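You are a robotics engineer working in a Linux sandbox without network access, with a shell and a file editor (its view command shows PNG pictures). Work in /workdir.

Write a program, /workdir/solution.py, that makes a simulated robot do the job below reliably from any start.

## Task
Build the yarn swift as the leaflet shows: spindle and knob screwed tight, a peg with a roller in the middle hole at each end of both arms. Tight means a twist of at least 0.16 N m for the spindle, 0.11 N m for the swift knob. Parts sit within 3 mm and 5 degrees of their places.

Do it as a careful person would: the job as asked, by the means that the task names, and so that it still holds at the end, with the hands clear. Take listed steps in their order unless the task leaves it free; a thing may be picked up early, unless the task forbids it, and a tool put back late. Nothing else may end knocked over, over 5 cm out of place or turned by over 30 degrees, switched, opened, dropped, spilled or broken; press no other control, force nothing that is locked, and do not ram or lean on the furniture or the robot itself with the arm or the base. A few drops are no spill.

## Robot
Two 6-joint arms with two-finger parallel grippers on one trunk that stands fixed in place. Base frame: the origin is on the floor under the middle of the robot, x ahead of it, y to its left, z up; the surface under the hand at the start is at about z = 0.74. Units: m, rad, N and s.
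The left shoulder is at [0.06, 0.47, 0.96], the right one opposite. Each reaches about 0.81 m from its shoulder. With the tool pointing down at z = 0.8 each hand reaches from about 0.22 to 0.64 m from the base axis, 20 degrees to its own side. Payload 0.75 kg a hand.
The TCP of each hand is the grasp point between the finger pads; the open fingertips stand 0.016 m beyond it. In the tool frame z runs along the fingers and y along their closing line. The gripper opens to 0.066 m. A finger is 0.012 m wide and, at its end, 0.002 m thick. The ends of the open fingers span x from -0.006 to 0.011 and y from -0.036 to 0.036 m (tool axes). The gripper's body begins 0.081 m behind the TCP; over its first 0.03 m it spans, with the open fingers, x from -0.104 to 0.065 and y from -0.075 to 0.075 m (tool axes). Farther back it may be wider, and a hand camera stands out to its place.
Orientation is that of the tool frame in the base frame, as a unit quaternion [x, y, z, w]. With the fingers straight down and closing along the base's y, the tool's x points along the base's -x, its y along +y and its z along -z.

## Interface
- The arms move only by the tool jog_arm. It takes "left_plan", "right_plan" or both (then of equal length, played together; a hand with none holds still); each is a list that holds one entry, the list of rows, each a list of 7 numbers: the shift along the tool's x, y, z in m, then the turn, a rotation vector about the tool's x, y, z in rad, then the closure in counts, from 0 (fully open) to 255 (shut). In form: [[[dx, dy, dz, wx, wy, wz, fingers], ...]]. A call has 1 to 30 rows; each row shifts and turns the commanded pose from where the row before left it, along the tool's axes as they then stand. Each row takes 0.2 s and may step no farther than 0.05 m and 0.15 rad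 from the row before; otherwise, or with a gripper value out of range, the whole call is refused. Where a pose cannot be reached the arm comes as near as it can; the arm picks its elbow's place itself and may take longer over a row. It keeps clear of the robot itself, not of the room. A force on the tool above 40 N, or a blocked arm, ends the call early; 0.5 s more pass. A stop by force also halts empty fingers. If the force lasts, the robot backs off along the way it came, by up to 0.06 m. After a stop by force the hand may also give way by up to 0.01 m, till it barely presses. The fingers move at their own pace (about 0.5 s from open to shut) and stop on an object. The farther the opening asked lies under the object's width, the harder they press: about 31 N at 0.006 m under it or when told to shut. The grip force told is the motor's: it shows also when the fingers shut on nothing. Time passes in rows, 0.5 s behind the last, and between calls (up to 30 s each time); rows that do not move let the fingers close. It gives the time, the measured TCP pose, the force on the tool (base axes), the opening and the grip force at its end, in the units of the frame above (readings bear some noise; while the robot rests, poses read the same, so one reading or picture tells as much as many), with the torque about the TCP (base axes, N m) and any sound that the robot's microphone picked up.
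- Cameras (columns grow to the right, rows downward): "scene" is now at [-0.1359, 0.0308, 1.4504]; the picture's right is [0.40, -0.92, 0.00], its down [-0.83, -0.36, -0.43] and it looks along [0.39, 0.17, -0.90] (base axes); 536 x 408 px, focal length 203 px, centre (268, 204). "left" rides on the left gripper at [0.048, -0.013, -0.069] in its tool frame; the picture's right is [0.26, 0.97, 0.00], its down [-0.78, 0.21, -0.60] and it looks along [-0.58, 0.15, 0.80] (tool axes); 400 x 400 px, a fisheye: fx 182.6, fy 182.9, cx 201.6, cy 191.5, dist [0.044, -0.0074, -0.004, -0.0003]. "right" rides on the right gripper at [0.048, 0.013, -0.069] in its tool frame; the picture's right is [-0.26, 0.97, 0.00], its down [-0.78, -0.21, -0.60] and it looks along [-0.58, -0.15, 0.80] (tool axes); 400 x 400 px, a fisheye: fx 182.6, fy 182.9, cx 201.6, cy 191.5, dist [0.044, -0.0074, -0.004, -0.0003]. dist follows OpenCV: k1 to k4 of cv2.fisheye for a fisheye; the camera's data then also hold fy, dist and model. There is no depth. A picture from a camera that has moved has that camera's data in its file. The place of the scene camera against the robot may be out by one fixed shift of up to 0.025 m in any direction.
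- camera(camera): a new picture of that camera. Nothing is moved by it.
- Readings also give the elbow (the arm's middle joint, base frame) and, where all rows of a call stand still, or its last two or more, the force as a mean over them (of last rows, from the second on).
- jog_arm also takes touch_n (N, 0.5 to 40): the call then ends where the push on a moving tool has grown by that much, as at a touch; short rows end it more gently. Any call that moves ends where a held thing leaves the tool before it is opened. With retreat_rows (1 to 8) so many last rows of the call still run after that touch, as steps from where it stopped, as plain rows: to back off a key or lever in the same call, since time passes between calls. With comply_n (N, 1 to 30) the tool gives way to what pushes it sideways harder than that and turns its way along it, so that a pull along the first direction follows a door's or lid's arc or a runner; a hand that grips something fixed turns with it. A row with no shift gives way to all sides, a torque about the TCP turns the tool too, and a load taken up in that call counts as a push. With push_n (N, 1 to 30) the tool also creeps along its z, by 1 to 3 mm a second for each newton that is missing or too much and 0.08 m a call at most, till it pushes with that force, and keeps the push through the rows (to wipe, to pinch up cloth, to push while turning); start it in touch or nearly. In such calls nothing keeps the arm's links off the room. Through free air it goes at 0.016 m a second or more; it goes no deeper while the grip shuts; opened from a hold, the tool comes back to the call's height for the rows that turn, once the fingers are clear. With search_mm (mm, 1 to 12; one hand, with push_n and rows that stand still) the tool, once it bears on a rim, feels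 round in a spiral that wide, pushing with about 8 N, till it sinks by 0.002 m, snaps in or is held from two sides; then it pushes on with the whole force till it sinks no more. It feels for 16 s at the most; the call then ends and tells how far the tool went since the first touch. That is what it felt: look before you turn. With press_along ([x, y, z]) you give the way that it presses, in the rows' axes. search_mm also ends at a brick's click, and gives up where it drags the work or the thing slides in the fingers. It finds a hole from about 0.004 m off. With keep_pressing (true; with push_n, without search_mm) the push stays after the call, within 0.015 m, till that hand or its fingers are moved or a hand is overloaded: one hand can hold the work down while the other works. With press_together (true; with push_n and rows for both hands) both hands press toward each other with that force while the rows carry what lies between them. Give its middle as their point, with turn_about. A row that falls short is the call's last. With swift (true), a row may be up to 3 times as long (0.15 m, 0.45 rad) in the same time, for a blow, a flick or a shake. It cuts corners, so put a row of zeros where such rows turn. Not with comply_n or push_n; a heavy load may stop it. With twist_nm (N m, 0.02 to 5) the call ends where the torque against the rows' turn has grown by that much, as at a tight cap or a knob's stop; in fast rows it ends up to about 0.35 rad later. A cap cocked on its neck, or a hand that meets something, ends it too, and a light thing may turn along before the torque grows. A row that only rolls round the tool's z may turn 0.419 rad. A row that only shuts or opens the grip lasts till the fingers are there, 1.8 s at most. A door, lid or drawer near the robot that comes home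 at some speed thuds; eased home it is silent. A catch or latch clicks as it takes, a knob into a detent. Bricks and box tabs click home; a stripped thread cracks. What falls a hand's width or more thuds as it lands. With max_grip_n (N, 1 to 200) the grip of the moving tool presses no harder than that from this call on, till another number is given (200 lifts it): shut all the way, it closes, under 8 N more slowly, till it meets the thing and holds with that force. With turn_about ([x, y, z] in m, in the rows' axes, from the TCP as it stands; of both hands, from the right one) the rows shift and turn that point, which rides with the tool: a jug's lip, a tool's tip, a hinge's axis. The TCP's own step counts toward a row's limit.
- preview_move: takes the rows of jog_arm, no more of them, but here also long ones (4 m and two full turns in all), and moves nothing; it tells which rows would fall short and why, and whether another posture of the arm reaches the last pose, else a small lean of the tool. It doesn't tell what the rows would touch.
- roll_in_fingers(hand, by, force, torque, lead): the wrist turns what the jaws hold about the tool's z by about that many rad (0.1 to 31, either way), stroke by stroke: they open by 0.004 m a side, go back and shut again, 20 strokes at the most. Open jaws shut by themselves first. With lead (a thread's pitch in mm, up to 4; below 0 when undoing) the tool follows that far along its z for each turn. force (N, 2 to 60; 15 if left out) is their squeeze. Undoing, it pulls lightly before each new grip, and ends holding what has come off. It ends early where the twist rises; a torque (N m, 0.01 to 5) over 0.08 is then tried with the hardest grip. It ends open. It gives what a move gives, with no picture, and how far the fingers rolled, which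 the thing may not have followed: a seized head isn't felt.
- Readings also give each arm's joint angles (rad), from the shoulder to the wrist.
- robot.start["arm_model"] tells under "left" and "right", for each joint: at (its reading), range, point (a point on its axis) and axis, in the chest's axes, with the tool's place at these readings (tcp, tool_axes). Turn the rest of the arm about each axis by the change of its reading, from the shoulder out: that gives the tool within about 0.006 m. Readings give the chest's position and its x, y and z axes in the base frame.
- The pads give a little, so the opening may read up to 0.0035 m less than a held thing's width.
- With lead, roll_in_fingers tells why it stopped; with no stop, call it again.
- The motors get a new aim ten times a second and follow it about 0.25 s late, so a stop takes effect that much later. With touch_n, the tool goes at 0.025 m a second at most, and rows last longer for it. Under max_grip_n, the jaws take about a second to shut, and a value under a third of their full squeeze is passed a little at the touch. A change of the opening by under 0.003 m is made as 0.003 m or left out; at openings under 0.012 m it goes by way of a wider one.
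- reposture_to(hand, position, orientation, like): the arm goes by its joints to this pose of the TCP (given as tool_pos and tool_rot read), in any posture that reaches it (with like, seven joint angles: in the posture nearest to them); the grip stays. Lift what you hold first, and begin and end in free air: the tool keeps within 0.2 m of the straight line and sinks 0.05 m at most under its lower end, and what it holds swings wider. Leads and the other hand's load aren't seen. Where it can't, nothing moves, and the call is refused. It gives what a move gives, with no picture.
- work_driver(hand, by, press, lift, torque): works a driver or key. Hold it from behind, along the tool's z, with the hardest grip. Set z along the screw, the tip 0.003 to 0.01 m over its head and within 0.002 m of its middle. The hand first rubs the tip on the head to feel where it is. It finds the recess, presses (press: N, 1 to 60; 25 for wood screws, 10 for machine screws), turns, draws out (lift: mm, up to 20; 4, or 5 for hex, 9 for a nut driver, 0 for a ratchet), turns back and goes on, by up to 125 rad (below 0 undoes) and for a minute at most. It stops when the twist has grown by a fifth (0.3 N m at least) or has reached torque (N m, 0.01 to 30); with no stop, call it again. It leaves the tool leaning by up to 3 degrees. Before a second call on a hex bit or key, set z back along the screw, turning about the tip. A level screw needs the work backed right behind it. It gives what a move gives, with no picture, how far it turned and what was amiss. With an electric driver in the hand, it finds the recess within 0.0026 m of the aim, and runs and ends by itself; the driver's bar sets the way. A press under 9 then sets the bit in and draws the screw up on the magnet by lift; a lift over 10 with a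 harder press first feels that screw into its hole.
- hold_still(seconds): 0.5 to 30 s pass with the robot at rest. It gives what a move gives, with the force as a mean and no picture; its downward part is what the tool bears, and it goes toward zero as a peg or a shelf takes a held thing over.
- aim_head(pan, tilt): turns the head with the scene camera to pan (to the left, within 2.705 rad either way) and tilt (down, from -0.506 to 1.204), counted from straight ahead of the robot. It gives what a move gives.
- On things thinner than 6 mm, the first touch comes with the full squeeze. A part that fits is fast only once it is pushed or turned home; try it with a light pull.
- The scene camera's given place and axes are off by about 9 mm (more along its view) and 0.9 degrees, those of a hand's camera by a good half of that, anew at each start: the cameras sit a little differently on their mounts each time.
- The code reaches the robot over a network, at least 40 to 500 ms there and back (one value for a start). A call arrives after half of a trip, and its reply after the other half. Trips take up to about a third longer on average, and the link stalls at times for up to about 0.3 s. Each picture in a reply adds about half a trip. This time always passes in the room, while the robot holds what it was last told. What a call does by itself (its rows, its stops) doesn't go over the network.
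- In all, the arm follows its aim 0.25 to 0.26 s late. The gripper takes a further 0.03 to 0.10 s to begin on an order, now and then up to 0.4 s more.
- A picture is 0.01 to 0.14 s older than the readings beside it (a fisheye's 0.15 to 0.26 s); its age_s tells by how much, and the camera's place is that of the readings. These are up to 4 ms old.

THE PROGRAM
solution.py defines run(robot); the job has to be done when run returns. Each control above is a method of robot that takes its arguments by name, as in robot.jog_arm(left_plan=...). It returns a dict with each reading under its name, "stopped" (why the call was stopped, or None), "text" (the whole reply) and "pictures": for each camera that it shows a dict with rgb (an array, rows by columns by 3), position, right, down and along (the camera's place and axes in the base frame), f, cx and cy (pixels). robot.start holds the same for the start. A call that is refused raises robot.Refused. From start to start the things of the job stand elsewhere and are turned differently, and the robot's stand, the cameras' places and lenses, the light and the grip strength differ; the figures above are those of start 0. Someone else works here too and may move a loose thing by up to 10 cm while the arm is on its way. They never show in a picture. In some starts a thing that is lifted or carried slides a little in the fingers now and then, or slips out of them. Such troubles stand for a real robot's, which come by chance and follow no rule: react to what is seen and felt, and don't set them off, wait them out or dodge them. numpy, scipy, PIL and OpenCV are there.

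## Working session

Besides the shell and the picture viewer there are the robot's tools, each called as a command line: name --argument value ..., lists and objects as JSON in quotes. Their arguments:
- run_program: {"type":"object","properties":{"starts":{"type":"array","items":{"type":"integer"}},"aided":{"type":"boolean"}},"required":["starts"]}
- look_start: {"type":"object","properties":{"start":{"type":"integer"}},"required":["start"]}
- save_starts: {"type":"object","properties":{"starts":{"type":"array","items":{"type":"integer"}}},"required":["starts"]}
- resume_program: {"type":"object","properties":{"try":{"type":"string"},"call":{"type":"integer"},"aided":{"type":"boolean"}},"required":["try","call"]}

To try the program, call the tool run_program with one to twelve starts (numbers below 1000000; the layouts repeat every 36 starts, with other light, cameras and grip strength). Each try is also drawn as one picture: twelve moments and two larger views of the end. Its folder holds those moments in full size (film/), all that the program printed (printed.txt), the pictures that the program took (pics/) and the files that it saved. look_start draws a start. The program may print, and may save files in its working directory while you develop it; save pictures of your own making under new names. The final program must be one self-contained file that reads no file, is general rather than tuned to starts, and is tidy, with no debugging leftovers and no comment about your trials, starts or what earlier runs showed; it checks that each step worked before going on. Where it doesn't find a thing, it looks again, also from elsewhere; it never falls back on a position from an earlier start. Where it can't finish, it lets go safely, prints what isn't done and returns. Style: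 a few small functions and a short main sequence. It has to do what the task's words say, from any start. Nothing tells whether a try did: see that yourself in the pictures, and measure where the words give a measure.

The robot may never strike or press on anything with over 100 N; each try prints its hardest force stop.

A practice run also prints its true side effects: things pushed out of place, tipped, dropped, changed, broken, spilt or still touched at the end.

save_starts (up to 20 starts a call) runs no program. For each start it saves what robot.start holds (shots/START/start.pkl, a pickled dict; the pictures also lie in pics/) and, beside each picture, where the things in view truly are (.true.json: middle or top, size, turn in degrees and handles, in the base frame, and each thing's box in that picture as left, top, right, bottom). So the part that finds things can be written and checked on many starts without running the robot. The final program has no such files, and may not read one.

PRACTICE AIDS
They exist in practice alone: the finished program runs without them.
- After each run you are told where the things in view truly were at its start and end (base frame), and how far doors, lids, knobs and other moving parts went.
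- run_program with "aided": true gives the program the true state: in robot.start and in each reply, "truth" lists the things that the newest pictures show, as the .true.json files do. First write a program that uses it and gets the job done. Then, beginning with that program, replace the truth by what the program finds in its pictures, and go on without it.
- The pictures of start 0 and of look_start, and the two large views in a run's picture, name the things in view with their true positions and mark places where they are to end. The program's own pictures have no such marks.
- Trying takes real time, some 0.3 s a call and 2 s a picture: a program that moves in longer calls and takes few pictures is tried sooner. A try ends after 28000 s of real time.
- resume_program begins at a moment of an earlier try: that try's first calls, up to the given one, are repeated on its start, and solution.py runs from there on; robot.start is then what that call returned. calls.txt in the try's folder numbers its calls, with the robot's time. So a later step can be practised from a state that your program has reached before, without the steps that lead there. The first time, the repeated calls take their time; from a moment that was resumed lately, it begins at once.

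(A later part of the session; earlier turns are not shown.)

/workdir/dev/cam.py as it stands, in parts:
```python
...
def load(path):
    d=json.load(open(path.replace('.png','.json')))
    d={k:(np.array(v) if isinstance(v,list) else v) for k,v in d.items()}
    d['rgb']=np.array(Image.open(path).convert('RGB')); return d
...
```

run_program --starts '[0,36,72]' --aided true

```text
start 0: the program crashed; ended at 218 s after 143 calls; force stops 0; side effects: none; picture: runs/011_start0/film.png
truly, at the start (base frame, m): swift base middle [0.488, 0.389, 0.75], turned 161.0 degrees; cross foot middle [0.429, 0.539, 0.75], turned -8.0 degrees; riser sleeve middle [0.276, 0.362, 0.75], turned -16.0 degrees; thrust washer middle [0.237, 0.238, 0.744], turned -136.0 degrees; pale arm middle [0.458, 0.647, 0.75], turned -5.0 degrees; red arm middle [0.42, 0.776, 0.75], turned 171.0 degrees; top washer middle [0.506, 0.222, 0.744], turned 160.0 degrees; wooden peg middle [0.562, -0.017, 0.786], turned -105.0 degrees; yarn roller middle [0.253, 0.155, 0.765], turned -132.0 degrees; wooden peg middle [0.55, -0.06, 0.786], turned -105.0 degrees; yarn roller middle [0.266, 0.085, 0.765], turned -78.0 degrees; wooden peg middle [0.538, -0.103, 0.786], turned -105.0 degrees; yarn roller middle [0.268, -0.064, 0.765], turned -75.0 degrees; wooden peg middle [0.526, -0.147, 0.786], turned -105.0 degrees; yarn roller middle [0.306, -0.125, 0.765], turned 14.0 degrees; spindle middle [0.455, 0.045, 0.751], turned -1.0 degrees
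truly, at the end (base frame, m): swift base middle [0.488, 0.389, 0.75], turned 161.0 degrees; cross foot middle [0.429, 0.539, 0.75], turned -8.0 degrees; riser sleeve middle [0.276, 0.362, 0.75], turned -16.0 degrees; thrust washer middle [0.237, 0.238, 0.744], turned -136.0 degrees; pale arm middle [0.458, 0.647, 0.75], turned -5.0 degrees; red arm middle [0.42, 0.776, 0.75], turned 171.0 degrees; top washer middle [0.506, 0.222, 0.744], turned 160.0 degrees; wooden peg middle [0.562, -0.017, 0.786], turned -105.0 degrees; yarn roller middle [0.253, 0.155, 0.765], turned -132.0 degrees; wooden peg middle [0.55, -0.06, 0.786], turned -105.0 degrees; yarn roller middle [0.266, 0.085, 0.765], turned -78.0 degrees; wooden peg middle [0.538, -0.103, 0.786], turned -105.0 degrees; yarn roller middle [0.268, -0.064, 0.765], turned -75.0 degrees; wooden peg middle [0.526, -0.147, 0.786], turned -105.0 degrees; yarn roller middle [0.306, -0.125, 0.765], turned 14.0 degrees; spindle middle [0.455, 0.045, 0.751], turned -1.0 degrees
Traceback (most recent call last):
  File "solution.py", line 853, in run
    A.send([F(q) for q in f(T,e)]); rec((name,e),raised(T,e*MM))
    ~~~~~~^^^^^^^^^^^^^^^^^^^^^^^^
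  File "solution.py", line 631, in send
    reply = self.take_in(self.robot.jog_arm(**{self.name + "_plan": [rows]}, **how))
                         ~~~~~~~~~~~~~~~~~~^^^^^^^^^^^^^^^^^^^^^^^^^^^^^^^^^^^^^^^^
  File "solution.py", line 750, in call
    r=getattr(s._r,name)(**kw); DEV.n+=1; s._keep(name,kw,r)
Refused: row 1 steps farther than a row can; nothing moved

start 36: the program crashed; ended at 224 s after 143 calls; force stops 0; side effects: none; picture: runs/011_start36/film.png
truly, at the start (base frame, m): swift base middle [0.488, 0.389, 0.75], turned 161.0 degrees; cross foot middle [0.429, 0.539, 0.75], turned -8.0 degrees; riser sleeve middle [0.276, 0.362, 0.75], turned -16.0 degrees; thrust washer middle [0.237, 0.238, 0.744], turned -136.0 degrees; pale arm middle [0.457, 0.647, 0.75], turned -5.0 degrees; red arm middle [0.419, 0.777, 0.75], turned 171.0 degrees; top washer middle [0.506, 0.222, 0.744], turned 160.0 degrees; wooden peg middle [0.562, -0.016, 0.786], turned -105.0 degrees; yarn roller middle [0.253, 0.155, 0.765], turned -132.0 degrees; wooden peg middle [0.55, -0.06, 0.786], turned -105.0 degrees; yarn roller middle [0.266, 0.085, 0.765], turned -78.0 degrees; wooden peg middle [0.538, -0.103, 0.786], turned -105.0 degrees; yarn roller middle [0.268, -0.064, 0.765], turned -75.0 degrees; wooden peg middle [0.526, -0.147, 0.786], turned -105.0 degrees; yarn roller middle [0.306, -0.125, 0.765], turned 14.0 degrees; spindle middle [0.455, 0.046, 0.751], turned -1.0 degrees
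truly, at the end (base frame, m): swift base middle [0.488, 0.389, 0.75], turned 161.0 degrees; cross foot middle [0.429, 0.539, 0.75], turned -8.0 degrees; riser sleeve middle [0.276, 0.362, 0.75], turned -16.0 degrees; thrust washer middle [0.237, 0.238, 0.744], turned -136.0 degrees; pale arm middle [0.457, 0.647, 0.75], turned -5.0 degrees; red arm middle [0.419, 0.777, 0.75], turned 171.0 degrees; top washer middle [0.506, 0.222, 0.744], turned 160.0 degrees; wooden peg middle [0.562, -0.016, 0.786], turned -105.0 degrees; yarn roller middle [0.253, 0.155, 0.765], turned -132.0 degrees; wooden peg middle [0.55, -0.06, 0.786], turned -105.0 degrees; yarn roller middle [0.266, 0.085, 0.765], turned -78.0 degrees; wooden peg middle [0.538, -0.103, 0.786], turned -105.0 degrees; yarn roller middle [0.268, -0.064, 0.765], turned -75.0 degrees; wooden peg middle [0.526, -0.147, 0.786], turned -105.0 degrees; yarn roller middle [0.306, -0.125, 0.765], turned 14.0 degrees; spindle middle [0.455, 0.046, 0.751], turned -1.0 degrees
Traceback (most recent call last):
  File "solution.py", line 853, in run
    A.send([F(q) for q in f(T,e)]); rec((name,e),raised(T,e*MM))
    ~~~~~~^^^^^^^^^^^^^^^^^^^^^^^^
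  File "solution.py", line 631, in send
    reply = self.take_in(self.robot.jog_arm(**{self.name + "_plan": [rows]}, **how))
                         ~~~~~~~~~~~~~~~~~~^^^^^^^^^^^^^^^^^^^^^^^^^^^^^^^^^^^^^^^^
  File "solution.py", line 750, in call
    r=getattr(s._r,name)(**kw); DEV.n+=1; s._keep(name,kw,r)
Refused: row 1 steps farther than a row can; nothing moved

start 72: the program crashed; ended at 218 s after 143 calls; force stops 0; side effects: none; picture: runs/011_start72/film.png
truly, at the start (base frame, m): swift base middle [0.488, 0.389, 0.75], turned 161.0 degrees; cross foot middle [0.429, 0.539, 0.75], turned -8.0 degrees; riser sleeve middle [0.276, 0.362, 0.75], turned -16.0 degrees; thrust washer middle [0.237, 0.238, 0.744], turned -136.0 degrees; pale arm middle [0.458, 0.647, 0.75], turned -5.0 degrees; red arm middle [0.42, 0.776, 0.75], turned 171.0 degrees; top washer middle [0.506, 0.222, 0.744], turned 160.0 degrees; wooden peg middle [0.562, -0.017, 0.786], turned -105.0 degrees; yarn roller middle [0.253, 0.155, 0.765], turned -132.0 degrees; wooden peg middle [0.55, -0.06, 0.786], turned -105.0 degrees; yarn roller middle [0.266, 0.085, 0.765], turned -78.0 degrees; wooden peg middle [0.538, -0.103, 0.786], turned -105.0 degrees; yarn roller middle [0.268, -0.064, 0.765], turned -75.0 degrees; wooden peg middle [0.526, -0.147, 0.786], turned -105.0 degrees; yarn roller middle [0.306, -0.125, 0.765], turned 14.0 degrees; spindle middle [0.455, 0.045, 0.751], turned -1.0 degrees
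truly, at the end (base frame, m): swift base middle [0.488, 0.389, 0.75], turned 161.0 degrees; cross foot middle [0.429, 0.539, 0.75], turned -8.0 degrees; riser sleeve middle [0.276, 0.362, 0.75], turned -16.0 degrees; thrust washer middle [0.237, 0.238, 0.744], turned -136.0 degrees; pale arm middle [0.458, 0.647, 0.75], turned -5.0 degrees; red arm middle [0.42, 0.776, 0.75], turned 171.0 degrees; top washer middle [0.506, 0.222, 0.744], turned 160.0 degrees; wooden peg middle [0.562, -0.017, 0.786], turned -105.0 degrees; yarn roller middle [0.253, 0.155, 0.765], turned -132.0 degrees; wooden peg middle [0.55, -0.06, 0.786], turned -105.0 degrees; yarn roller middle [0.266, 0.085, 0.765], turned -78.0 degrees; wooden peg middle [0.538, -0.103, 0.786], turned -105.0 degrees; yarn roller middle [0.268, -0.064, 0.765], turned -75.0 degrees; wooden peg middle [0.526, -0.147, 0.786], turned -105.0 degrees; yarn roller middle [0.306, -0.125, 0.765], turned 14.0 degrees; spindle middle [0.455, 0.045, 0.751], turned -1.0 degrees
Traceback (most recent call last):
  File "solution.py", line 853, in run
    A.send([F(q) for q in f(T,e)]); rec((name,e),raised(T,e*MM))
    ~~~~~~^^^^^^^^^^^^^^^^^^^^^^^^
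  File "solution.py", line 631, in send
    reply = self.take_in(self.robot.jog_arm(**{self.name + "_plan": [rows]}, **how))
                         ~~~~~~~~~~~~~~~~~~^^^^^^^^^^^^^^^^^^^^^^^^^^^^^^^^^^^^^^^^
  File "solution.py", line 750, in call
    r=getattr(s._r,name)(**kw); DEV.n+=1; s._keep(name,kw,r)
Refused: row 1 steps farther than a row can; nothing moved
```

```bash
cd /workdir; cat > /tmp/a.py <<'E'
import pickle,glob,numpy as np
np.set_printoptions(precision=1,suppress=True,linewidth=170,sign=' ')
O=[pickle.load(open(f,'rb')) for f in sorted(glob.glob('runs/011*/out.pkl'))]
for h,(n,e) in O[0]:
    if e!=0: continue
    A,B,C=[np.array([o[h,(n,k)] for o in O]) for k in(0,-6,'on')]
    print('%-5s %-8s'%(h,n),'sd',np.sqrt((A.var(1,ddof=1)+B[:,1:].var(1,ddof=1)).mean(0)/2),'deeper',(B-A).mean((0,1))[6:],'on',(C-A).mean((0,1))[6:],(C-A).std((0,1))[6:])
    if n in('back','diag','dither'): print(A.mean(1))
E
python3 /tmp/a.py
```

```text
Traceback (most recent call last):
  File "/tmp/a.py", line 4, in <module>
    for h,(n,e) in O[0]:
                   ~^^^
IndexError: list index out of range
```

```bash
cd /workdir; ls; ls src dev runs; wc -l src/*.py dev/*.py; cat src/a_geometry.py src/b_parts.py
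```

```text
dev
pics
runs
shots
solution.py
src
start0
view
dev:
allt.pkl
armfit.py
armrows.pkl
base0.py
base1.py
bundle.pkl
bundle.py
cam.py
colfit.py
core0.py
ed.py
finger.py
fitted.pkl
fitted.txt
harness.py
k0.py
maps.py
mk.sh
mont.py
mounts.pkl
ov.py
parts0.py
stats.py
x0.py

runs:
002_start1
004_start0
005_start0
006_start0
007_start0
007_start2
007_start3
007_start6
008_start0
008_start2
008_start3
008_start6
008_start7
008_start8
009_start0
010_start0
011_start0
011_start36
011_start72

src:
a_geometry.py
b_parts.py
c_vision.py
d_filter.py
e_arm.py
   89 src/a_geometry.py
  122 src/b_parts.py
  175 src/c_vision.py
  147 src/d_filter.py
  186 src/e_arm.py
   49 dev/armfit.py
   26 dev/base0.py
   72 dev/base1.py
   53 dev/bundle.py
   33 dev/cam.py
   23 dev/colfit.py
  115 dev/core0.py
    4 dev/ed.py
   81 dev/finger.py
   73 dev/harness.py
   25 dev/k0.py
   22 dev/maps.py
   15 dev/mont.py
   11 dev/ov.py
   75 dev/parts0.py
   25 dev/stats.py
   38 dev/x0.py
 1459 total
"""Builds the yarn swift of the leaflet.

The hand cameras find the parts by colour and then follow them by their outlines.
One Kalman filter holds the places of all parts together with the errors of the
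arms and of the camera mounts, so every move is aimed by what was last seen.
"""
import itertools

import cv2
import numpy as np
from scipy.spatial import ConvexHull
from scipy.spatial.transform import Rotation

MM, DEG = 1e-3, np.pi / 180
TABLE = 0.74
X, Y, Z = np.eye(3)
norm, inv = np.linalg.norm, np.linalg.inv


class Trouble(Exception):
    """A step did not work as planned."""


# ---------------------------------------------------------------- geometry

def rot(vector):
    return cv2.Rodrigues(np.asarray(vector, float))[0]


def rotvec(R):
    return Rotation.from_matrix(R).as_rotvec()


def frame(point=(0, 0, 0), R=np.eye(3)):
    T = np.eye(4)
    T[:3, :3], T[:3, 3] = R, point
    return T


def apply(T, points):
    return points @ T[:3, :3].T + T[:3, 3]


def unit(v):
    return v / (norm(v, axis=-1, keepdims=True) + 1e-12)


def raised(T, height):
    return frame(height * Z) @ T


def nudge(T, step):
    """Shifts T by step[:3] and turns it about its own origin by step[3:]."""
    return frame(T[:3, 3] + step[:3], rot(step[3:]) @ T[:3, :3])


def gap(A, B):
    """The step that nudges A onto B."""
    return np.r_[B[:3, 3] - A[:3, 3], rotvec(B[:3, :3] @ A[:3, :3].T)]


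def about(point, R=np.eye(3)):
    """Turns a step about this point, in the axes R, into a step about the origin."""
    x, y, z = point
    M = np.zeros((6, 6))
    M[:3, :3] = M[3:, 3:] = R
    M[:3, 3:] = np.array([[0, -z, y], [z, 0, -x], [-y, x, 0]]) @ R
    return M


def spread(x, y, z, rx, ry, rz):
    """Standard deviations of a pose, given in mm and degrees."""
    return np.array([x * MM, y * MM, z * MM, rx * DEG, ry * DEG, rz * DEG])


def heading(v):
    return np.arctan2(v[1], v[0])


def wrap(angle, period=2 * np.pi):
    return (angle + period / 2) % period - period / 2


def turn_onto(a, b):
    """The shortest rotation that takes the direction a to b."""
    axis = np.cross(a, b)
    return rot(unit(axis) * np.arctan2(norm(axis), a @ b))


# ---------------------------------------------------------------- shapes, in mm

# Red, green and blue of a top face over those of the table; then the shade of a side face.
COLOURS = dict(
    walnut=(.80, .57, .44, .45), pale=(1.53, 1.14, .76, .53), red=(1.3, .66, .47, .48),
    black=(.55, .48, .44, .42), white=(1.72, 1.5, 1.35, .48), green=(.6, .94, .51, .46),
    yellow=(1.62, 1.28, .38, .6), brass=(1.3, .95, .4, .55), steel=(1.15, 1., .92, .7),
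    peg=(1.5, 1.1, .72, .72), rack=(1.19, .79, .48, .55), finger=(.3, .27, .25, .9))


class Solid:
    """A convex body with its faces and with sample points along its edges."""

    def __init__(self, corners, colour, shade=1.0, step=1.5):
        self.corners = corners = np.array(corners, float) * MM
        self.colour = np.array(COLOURS[colour]) * [shade, shade, shade, 1]
        self.shiny = colour == "steel"
        hull = ConvexHull(corners)
        self.planes = np.unique(hull.equations.round(7), axis=0)
        normals, edges, long = hull.equations[:, :3], [], []
        for i, k in np.ndindex(hull.neighbors.shape):
            j = hull.neighbors[i, k]
            a, b = corners[np.delete(hull.simplices[i], k)]
            length = norm(b - a)
            if j > i and normals[i] @ normals[j] < .9995 and length > .3 * MM:
                n = int(np.ceil(length / (step * MM)))
                edges += [(a + (b - a) * (m + .5) / n, (b - a) / n, normals[i], normals[j]) for m in range(n)]
                long += [length > 70 * MM] * n
        self.edges, self.long = np.array(edges), np.array(long)


def box(xs, ys, zs, colour, **more):
    return Solid(list(itertools.product(xs, ys, zs)), colour, **more)


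def circles(profile, x=0):
    angles = np.arange(32) * np.pi / 16
    return [(x + d / 2 * np.cos(a), d / 2 * np.sin(a), z) for d, z in profile for a in angles]


def lathe(profile, colour, **more):
    """A round body from (diameter, height) pairs."""
    return Solid(circles(profile), colour, **more)


def rod(diameter, low, high, colour, **more):
    return lathe([(diameter, low), (diameter, high)], colour, **more)


class Bore(Solid):
    """An upright hole, between the inner rims of its chamfers."""

    def __init__(self, diameter, low, high, colour, x=0, through=True):
        super().__init__(circles([(diameter, low), (diameter, high)], x), colour, shade=.33)
        self.radius, self.ends, self.through = diameter / 2 * MM, np.array([(x, 0, low), (x, 0, high)]) * MM, through
        heights = self.edges[:, 0, 2] / MM
        rims = (heights > high - .01) | (heights < low + .01) & through
        self.edges, self.long = self.edges[rims], self.long[rims]
        self.edges[:, 2], self.edges[:, 3] = Z, -Z


def bar(length, colour, notch_up, bore, peg_holes=()):
    def level(z):
        return z if notch_up else 20 - z

    end = length / 2
    cheek = [(14.3, 10), (14.3, 18.5), (15.8, 20), (end, 20), (end, 10)]
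    return [box((-end, end), (-14, 14), (level(0), 10), colour),
            *[Solid([(side * x, y, level(z)) for x, z in cheek for y in (-14, 14)], colour) for side in (-1, 1)],
            Bore(bore, *sorted((level(1), level(9))), colour),
            *[Bore(10.4, 5, 19, colour, side * x, through=False) for x in peg_holes for side in (-1, 1)]]


def fingers(opening):
    """The two fingers in the tool frame."""
    shape = [(-1.4, 0, 16.9), (8.5, 0, 16.9), (-1.4, 1.6, 16.9), (8.5, 1.6, 16.9),
             (-29.4, 7.8, -60), (23.5, 7.8, -60), (-29.4, 20, -60), (23.5, 36, -60)]
    return [Solid([(x, side * (opening / MM / 2 + y), z) for x, y, z in shape], "finger") for side in (-1, 1)]


def knuckles(opening):
    """The bulges at the fingers' roots, which also hide part of the picture."""
    shape = [(x, y, z) for x, z in ((13, -16), (33, -45), (33, -75), (0, -75)) for y in (5, 45)]
    return [Solid([(x, side * (opening / MM / 2 + y), z) for x, y, z in shape], "finger", step=99) for side in (-1, 1)]


BASE, FOOT, SPINDLE, SLEEVE, THRUST = "swift base", "cross foot", "spindle", "riser sleeve", "thrust washer"
PALE, RED, WASHER, KNOB = "pale arm", "red arm", "top washer", "swift knob"
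PEG, ROLLER, RACK = "wooden peg", "yarn roller", "peg block"
BARS = (BASE, FOOT, PALE, RED)
SHAPES = {
    BASE: bar(260, "walnut", True, 10.6),
    FOOT: bar(260, "walnut", False, 10.6),
    PALE: bar(390, "pale", True, 10.8, (120, 150, 180)),
    RED: bar(390, "red", False, 10.8, (120, 150, 180)),
    SPINDLE: [rod(28, 18, 32, "brass"), rod(8, 0, 18, "steel"), rod(10, 32, 89, "steel"), rod(6, 89, 102, "steel")],
    SLEEVE: [rod(26, 0, 20, "black"), Bore(11, 1, 19, "black")],
    THRUST: [rod(44, 0, 8, "white"), Bore(11, 1, 7, "white")],
    WASHER: [rod(26, 0, 8, "green"), Bore(11, 1, 7, "green")],
    KNOB: [lathe([(34, 0), (34, 15), (24, 20)], "walnut", shade=1.1)],
    PEG: [rod(10, 0, 85, "peg")],
    ROLLER: [lathe([(21, 45), (32, 48), (32, 50)], "yellow"), rod(21, 5, 45, "yellow"),
             lathe([(32, 0), (32, 2), (21, 5)], "yellow"), Bore(11, 1, 49, "yellow")],
    RACK: [box((-110, 110), (-30, 30), (0, 22), "rack")],
}


class Body:
    """Solids that move as one."""

    def __init__(self, solids, pose=None):
        self.solids = solids
        corners = np.vstack([solid.corners for solid in solids])
        self.low, self.high = corners.min(0), corners.max(0)
        self.bounds = np.c_[np.vstack([np.eye(3), -np.eye(3)]), np.r_[-self.high, self.low]]
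        if pose is not None:
            self.pose = pose


PLATE = Body([box((-240, 183), (-600, 600), (770, 832), "black", step=999)], np.eye(4))
```

```bash
cd /workdir; cat src/c_vision.py src/d_filter.py
```

```text
# ---------------------------------------------------------------- pictures

TINT = np.eye(3) - 1 / 6  # counts a change of hue twice as much as one of brightness
SHADOW = .82  # the table's brightness right beside a thing


class View:
    """A picture of a fisheye hand camera."""

    def __init__(self, picture, camera, screens):
        self.image = cv2.GaussianBlur(picture["rgb"].astype(np.float32), (0, 0), .6)
        self.camera, self.screens = camera, screens
        self.focal = np.array([picture["f"], picture["fy"]])
        self.middle = np.array([picture["cx"], picture["cy"]])
        self.angles = np.linspace(0, 1.45, 500)
        self.radii = self.angles * np.polyval([*picture["dist"][::-1], 1], self.angles ** 2)

    def project(self, points):
        p = apply(inv(self.camera.pose), points)
        r = np.hypot(p[..., 0], p[..., 1]) + 1e-12
        scale = np.interp(np.arctan2(r, p[..., 2]), self.angles, self.radii) / r
        return self.middle + self.focal * p[..., :2] * scale[..., None]

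    def rays(self, pixels):
        p = (pixels - self.middle) / self.focal
        r = norm(p, axis=-1, keepdims=True) + 1e-12
        angle, pose = np.interp(r, self.radii, self.angles), self.camera.pose
        return pose[:3, 3], np.concatenate([np.sin(angle) * p / r, np.cos(angle)], -1) @ pose[:3, :3].T

    def on_plane(self, pixels, z):
        eye, rays = self.rays(pixels)
        return eye + rays * (z - eye[2]) / np.minimum(rays[..., 2:], -.01)

    def sample(self, pixels):
        return cv2.remap(self.image, pixels.astype(np.float32), None, cv2.INTER_LINEAR)

    def inside(self, pixels):
        return norm(pixels - self.middle, axis=-1) < 186


def enter(planes, eye, rays):
    """Where rays enter a convex body: whether, how far from the eye and through which face."""
    slope = planes[:, :3] @ rays.T
    reach = -(planes[:, :3] @ eye + planes[:, 3])[:, None] / (slope + 1e-15)
    front = np.where(slope < 0, reach, -9)
    near, far = front.max(0), np.where(slope < 0, 9, reach).min(0)
    return (near < far) & (far > 0), near, front


def cast(view, pixels, bodies):
    """What these pixels should show: depth, number of the body (-1: the table) and colour."""
    eye, rays = view.rays(pixels)
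    depth, owner, colour = np.full(len(rays), 9.), np.full(len(rays), -1), np.ones_like(rays)
    for number, body in enumerate(bodies):
        pose = body.pose
        start, along = (eye - pose[:3, 3]) @ pose[:3, :3], rays @ pose[:3, :3]
        some = np.flatnonzero(enter(body.bounds, start, along)[0])
        for solid in body.solids[::-1]:  # its bores come first, and take their rays from the rest
            if not len(some):
                break
            if isinstance(solid, Bore):
                reach = (solid.ends[:, 2:] - start[2]) / along[some, 2]
                within = norm(start + reach[..., None] * along[some] - solid.ends[:, None], axis=2) < solid.radius + .1 * MM
                hit, near = within[1] & ~(within[0] & solid.through), reach[0]
                up, tested, some = np.ones(len(some)), some, some[~within[1]]
            else:
                hit, near, front = enter(solid.planes, start, along[some])
                up, tested = (solid.planes[:, :3] @ pose[2, :3])[front.argmax(0)].clip(-.4, 1), some
            hit &= (near < depth[tested]) & (near > 0)
            depth[tested[hit]], owner[tested[hit]] = near[hit], number
            colour[tested[hit]] = np.outer(solid.colour[3] + (1 - solid.colour[3]) * up[hit], solid.colour[:3])
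    return depth, owner, colour


EDGE = np.dtype([("local", float, 3), ("point", float, 3), ("step", float, 3), ("owner", int), ("long", bool),
                 ("shiny", bool), ("pixel", float, 2), ("normal", float, 2), ("mean", float, 3),
                 ("contrast", float, 3), ("weight", float)])


def contours(body, number, eye):
    """The points on a body's rims and creases that face the eye."""
    pose, found = body.pose, []
    for solid in body.solids:
        points, steps, one, other = solid.edges.transpose(1, 0, 2)
        sight = (eye - pose[:3, 3]) @ pose[:3, :3] - points
        sees_one, sees_other = (sight * one).sum(1) > 0, (sight * other).sum(1) > 0
        keep = (sees_one != sees_other) | sees_one & ((one * other).sum(1) < .8)
        edges = np.zeros(keep.sum(), EDGE)
        edges["local"], edges["long"] = points[keep], solid.long[keep]
        edges["point"], edges["step"] = apply(pose, points[keep]), steps[keep] @ pose[:3, :3].T
        edges["owner"], edges["shiny"] = number, solid.shiny
        found.append(edges)
    return np.concatenate(found)


def outline(view, bodies, others):
    """The edges of these bodies that the picture should show, with the contrast across each."""
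    eye = view.camera.pose[:3, 3]
    edges = np.concatenate([contours(body, number, eye) for number, body in enumerate(bodies)])
    edges["pixel"] = view.project(edges["point"])
    tangent = view.project(edges["point"] + edges["step"]) - edges["pixel"]
    edges["normal"] = unit(tangent[:, ::-1] * [-1, 1])
    spaced = np.diff(np.cumsum(norm(tangent, axis=1).clip(0, 2)) // 2, prepend=0) > 0
    edges = edges[spaced & view.inside(edges["pixel"])]
    across = edges["pixel"] + np.array([0, .9, -.9, 2.3, -2.3])[:, None, None] * edges["normal"]
    free = (cast(view, np.vstack(across[[0, 3, 4]]), view.screens)[1].reshape(3, -1) < 0).all(0)
    edges, across = edges[free], across[:, free]
    depth, owner, colour = cast(view, np.vstack(across), [*bodies, *others])
    colour[owner < 0] = SHADOW
    depth, owner, colour = depth.reshape(5, -1), owner.reshape(5, -1), colour.reshape(5, -1, 3)
    edges["mean"] = colour[1:].mean(0)
    edges["contrast"] = (colour[1::2] - colour[2::2]).mean(0) / edges["mean"] @ TINT
    size = norm(edges["contrast"], axis=1)
    clutter = norm((colour[1:3] - colour[3:]) / edges["mean"] @ TINT, axis=2).sum(0)
    edges["weight"] = np.where(edges["shiny"], .5, (size / .4).clip(0, 1) ** 2 * size / (size + 1.5 * clutter + 1e-6))
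    plain = depth[0] > norm(edges["point"] - eye, axis=1) - .7 * MM
    return edges[plain & (owner[1:3] == edges["owner"]).any(0) & (edges["weight"] > .15)]


def likeness(edges, difference):
    """How strongly, and how well (0 to 1), colour differences across edges agree with those expected."""
    seen = difference / edges["mean"] @ TINT
    size = np.sqrt(np.einsum("...k,...k", seen, seen)) + 1e-6
    strength = np.where(edges["shiny"], size, np.einsum("...k,...k", seen, unit(edges["contrast"])))
    enough = np.where(edges["shiny"], .25, .5 * norm(edges["contrast"], axis=1))
    return strength, (strength / enough).clip(0, 1) * (strength / size) ** 2


def match(view, edges, pixels, reach):
    """Looks across each edge for its place in the picture; gives those places and how good they are."""
    offsets = np.arange(-reach - 1.5, reach + 1.6, .5)
    profile = view.sample(pixels + offsets[:, None, None] * edges["normal"])
    strength, good = likeness(edges, profile[4:] - profile[:-4])
    before, here, after, offsets = strength[:-2], strength[1:-1], strength[2:], offsets[3:-3]
    good = good[1:-1] * (here >= before) * (here > after)
    merit = good * np.exp(-.5 * (offsets[:, None] / reach) ** 2) * (1 + .1 * here.clip(0, 2))
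    best = merit.argmax(0), np.arange(len(edges))
    fine = .25 * ((before - after) / np.minimum(before - 2 * here + after, -1e-6))[best].clip(-1, 1)
    return pixels + (offsets[best[0]] + fine)[:, None] * edges["normal"], good[best] * (good[best] > .2)


def search(view, edges, guesses):
    """Anneals random guesses (body, guess, step) toward the steps that lay the edges best on the picture."""
    def moved(some, steps):
        steps = steps[some["owner"]].swapaxes(0, 1)
        return view.project(some["point"] + steps[..., :3] + np.cross(steps[..., 3:], some["point"]))

    some = np.concatenate([kind[::len(kind) // 50 + 1] for kind in (edges[edges["long"]], edges[~edges["long"]])])
    doubt = np.std(moved(some, guesses[:, :50]) - some["pixel"])
    best, scale, count = np.zeros_like(guesses[:, :1]), 1., guesses.shape[1]
    while doubt * scale > 1.2:
        guesses = np.roll(guesses, 7, axis=1)
        steps = np.concatenate([best, best[:, np.arange(count) % best.shape[1]] + scale * guesses], 1)
        pixels, width = moved(some, steps), np.clip(doubt * scale / 2.5, 1.5, 4) * some["normal"]
        good = likeness(some, view.sample(pixels + width) - view.sample(pixels - width))[1]
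        merit = good @ some["weight"] / some["weight"].sum()
        merit -= .006 * ((pixels - some["pixel"]) ** 2).mean((1, 2)) / doubt ** 2
        best, scale = steps[:, np.argsort(-merit)[:12]], scale * .5
    return moved(edges, best[:, :1])[0]


def slopes(view, edges):
    """How far each edge moves along its normal, in pixels, for a step about the origin."""
    pixels = view.project(edges["point"] + np.vstack([np.zeros(3), 1e-5 * np.eye(3)])[:, None])
    slope = ((pixels[1:] - pixels[0]) * edges["normal"]).sum(2).T / 1e-5
    return pixels[0], np.c_[slope, np.cross(edges["point"], slope)]


def share_found(edges, found):
    """The share of a body's edges that were found; its ends count apart from its long sides."""
    weight = edges["weight"] * ~edges["shiny"]
    kinds = [weight * kind for kind in (edges["long"], ~edges["long"]) if weight @ kind > 10] or [weight]
    return min(kind @ found / max(kind.sum(), 1e-6) for kind in kinds)


# ---------------------------------------------------------------- the filter

ON_TABLE = spread(1, 1, .02, .01, .01, 1)


class Node:
    """A pose, relative to a parent, that the filter estimates."""

    def __init__(self, world, parent, local, doubt):
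        self.world, self.parent, self.local = world, parent, local
        self.block = slice(len(world.cov), len(world.cov) + len(doubt))
        world.cov = np.pad(world.cov, (0, len(doubt)))
        world.cov[self.block, self.block] = np.diag(doubt ** 2)
        world.nodes.append(self)

    @property
    def pose(self):
        return self.parent.pose @ self.local if self.parent else self.local

    def corrected(self, local, step):
        return nudge(local, step)

    def lever(self):
        """The step of this pose, about the origin, for a change of each of the filter's numbers."""
        lever = self.parent.lever() if self.parent else np.zeros((6, len(self.world.cov)))
        lever[:, self.block] = about(self.pose[:3, 3], self.parent.pose[:3, :3] if self.parent else np.eye(3))
        return lever


class Part(Node, Body):
    """A thing on the table (no parent), in a hand or in the swift."""

    def __init__(self, world, kind):
        Node.__init__(self, world, None, np.eye(4), ON_TABLE)
        Body.__init__(self, SHAPES[kind])
        self.kind, self.known, self.loose = kind, False, False
        self.shown = self.found = 0.0

    @property
    def centre(self):
        return apply(self.pose, (self.low + self.high) / 2)

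    def put(self, parent, pose, doubt, pivot=None):
        """Forgets the old estimate and starts from this pose in the base frame."""
        self.parent, self.local, self.known = parent, inv(parent.pose) @ pose if parent else pose, True
        self.world.cov[self.block] = self.world.cov[:, self.block] = 0
        self.loosen(doubt, pivot)

    def loosen(self, doubt, pivot=None):
        """Allows for a shift of this size, and a turn about the pivot, in the parent's axes."""
        lever = np.eye(6) if pivot is None else about(pivot - self.local[:3, 3])
        self.world.cov[self.block, self.block] += lever * doubt ** 2 @ lever.T
        self.loose = True

    def family(self):
        return [self] + [part for child in self.world.parts if child.parent is self for part in child.family()]


class Fixture(Body):
    """Solids that ride on a hand."""

    def __init__(self, arm, solids):
        super().__init__(solids)
        self.arm, self.lever = arm, arm.lever

    @property
    def pose(self):
        return self.arm.pose


class World:
    """All estimated poses and their covariance."""

    def __init__(self):
        self.nodes, self.cov, self.random = [], np.zeros((0, 0)), np.random.default_rng(0)
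        self.parts = [Part(self, kind) for kind in [*SHAPES, *[PEG, ROLLER] * 3]]

    def known(self, but=()):
        return [part for part in self.parts if part.known and part not in but]

    def all(self, kind):
        return [part for part in self.parts if part.kind == kind]

    def fit(self, view, bodies, needed=.45):
        """Corrects the estimate by the outlines of these bodies; gives those that the picture confirms."""
        before, others = [node.local for node in self.nodes], self.known(but=bodies)
        levers = np.array([body.lever() for body in bodies]) - view.camera.lever()
        change, trusted = np.zeros(len(self.cov)), np.ones(len(bodies), bool)

        def residuals():
            poses = np.array([body.pose for body in bodies])[edges["owner"]]
            edges["point"] = np.einsum("nij,nj->ni", poses[:, :3, :3], edges["local"]) + poses[:, :3, 3]
            pixels, slope = slopes(view, edges)
            return ((places - pixels) * edges["normal"]).sum(1), slope

        def solve(slack):
            miss, slope = residuals()
            weight = good * edges["weight"] * ~edges["shiny"] / (1 + (miss / slack) ** 2) / .8 ** 2
            information, pull = np.zeros_like(self.cov), np.zeros_like(change)
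            for number in np.flatnonzero(trusted):
                own = edges["owner"] == number
                weighed = levers[number].T @ (slope[own].T * weight[own])
                information += weighed @ slope[own] @ levers[number]
                pull += weighed @ miss[own]
            cov = np.linalg.solve(np.eye(len(change)) + self.cov @ information, self.cov)
            change[:] = cov @ (pull + information @ change)
            for node, local in zip(self.nodes, before):
                node.local = node.corrected(local, change[node.block])
            return (cov + cov.T) / 2

        edges = outline(view, bodies, others)
        for body in bodies:
            body.shown = body.found = 0.0
        if len(edges) < 8:
            return []
        values, vectors = np.linalg.eigh(self.cov)
        draws = vectors * np.sqrt(values.clip(0)) @ self.random.standard_normal((len(values), 500))
        start = search(view, edges, 1.3 * (levers @ draws).swapaxes(1, 2))
        for reach in (4, 3, 2):
            if reach < 4 and len(again := outline(view, bodies, others)) >= 8:
                edges, start = again, again["pixel"]
            places, good = match(view, edges, start, reach)
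            solve(99 if reach == 4 else reach / 3)
            solve(reach / 4)
        found = (abs(residuals()[0]) < 1) * (good / .6).clip(0, 1)
        for number, body in enumerate(bodies):
            own = edges["owner"] == number
            body.shown, body.found = edges["weight"][own] @ ~edges["shiny"][own], share_found(edges[own], found[own])
            trusted[number] = body.shown > 8 and body.found > needed
        self.cov = solve(.5)
        note(view, edges, found)  #dev
        return list(itertools.compress(bodies, trusted))

    def follow(self, view):
        """Fits the parts that should lie still, then one by one those that may have moved."""
        loose = [part for part in self.known() if part.loose]
        firm = self.known(but=[member for part in loose for member in part.family()])
        seen = self.fit(view, firm) if firm else []
        for part in loose:
            if not any(part in other.family()[1:] for other in loose):
                seen += self.fit(view, part.family())
        for part in seen:
            part.loosen(.08 * ON_TABLE)
            part.loose = False
        return seen
```

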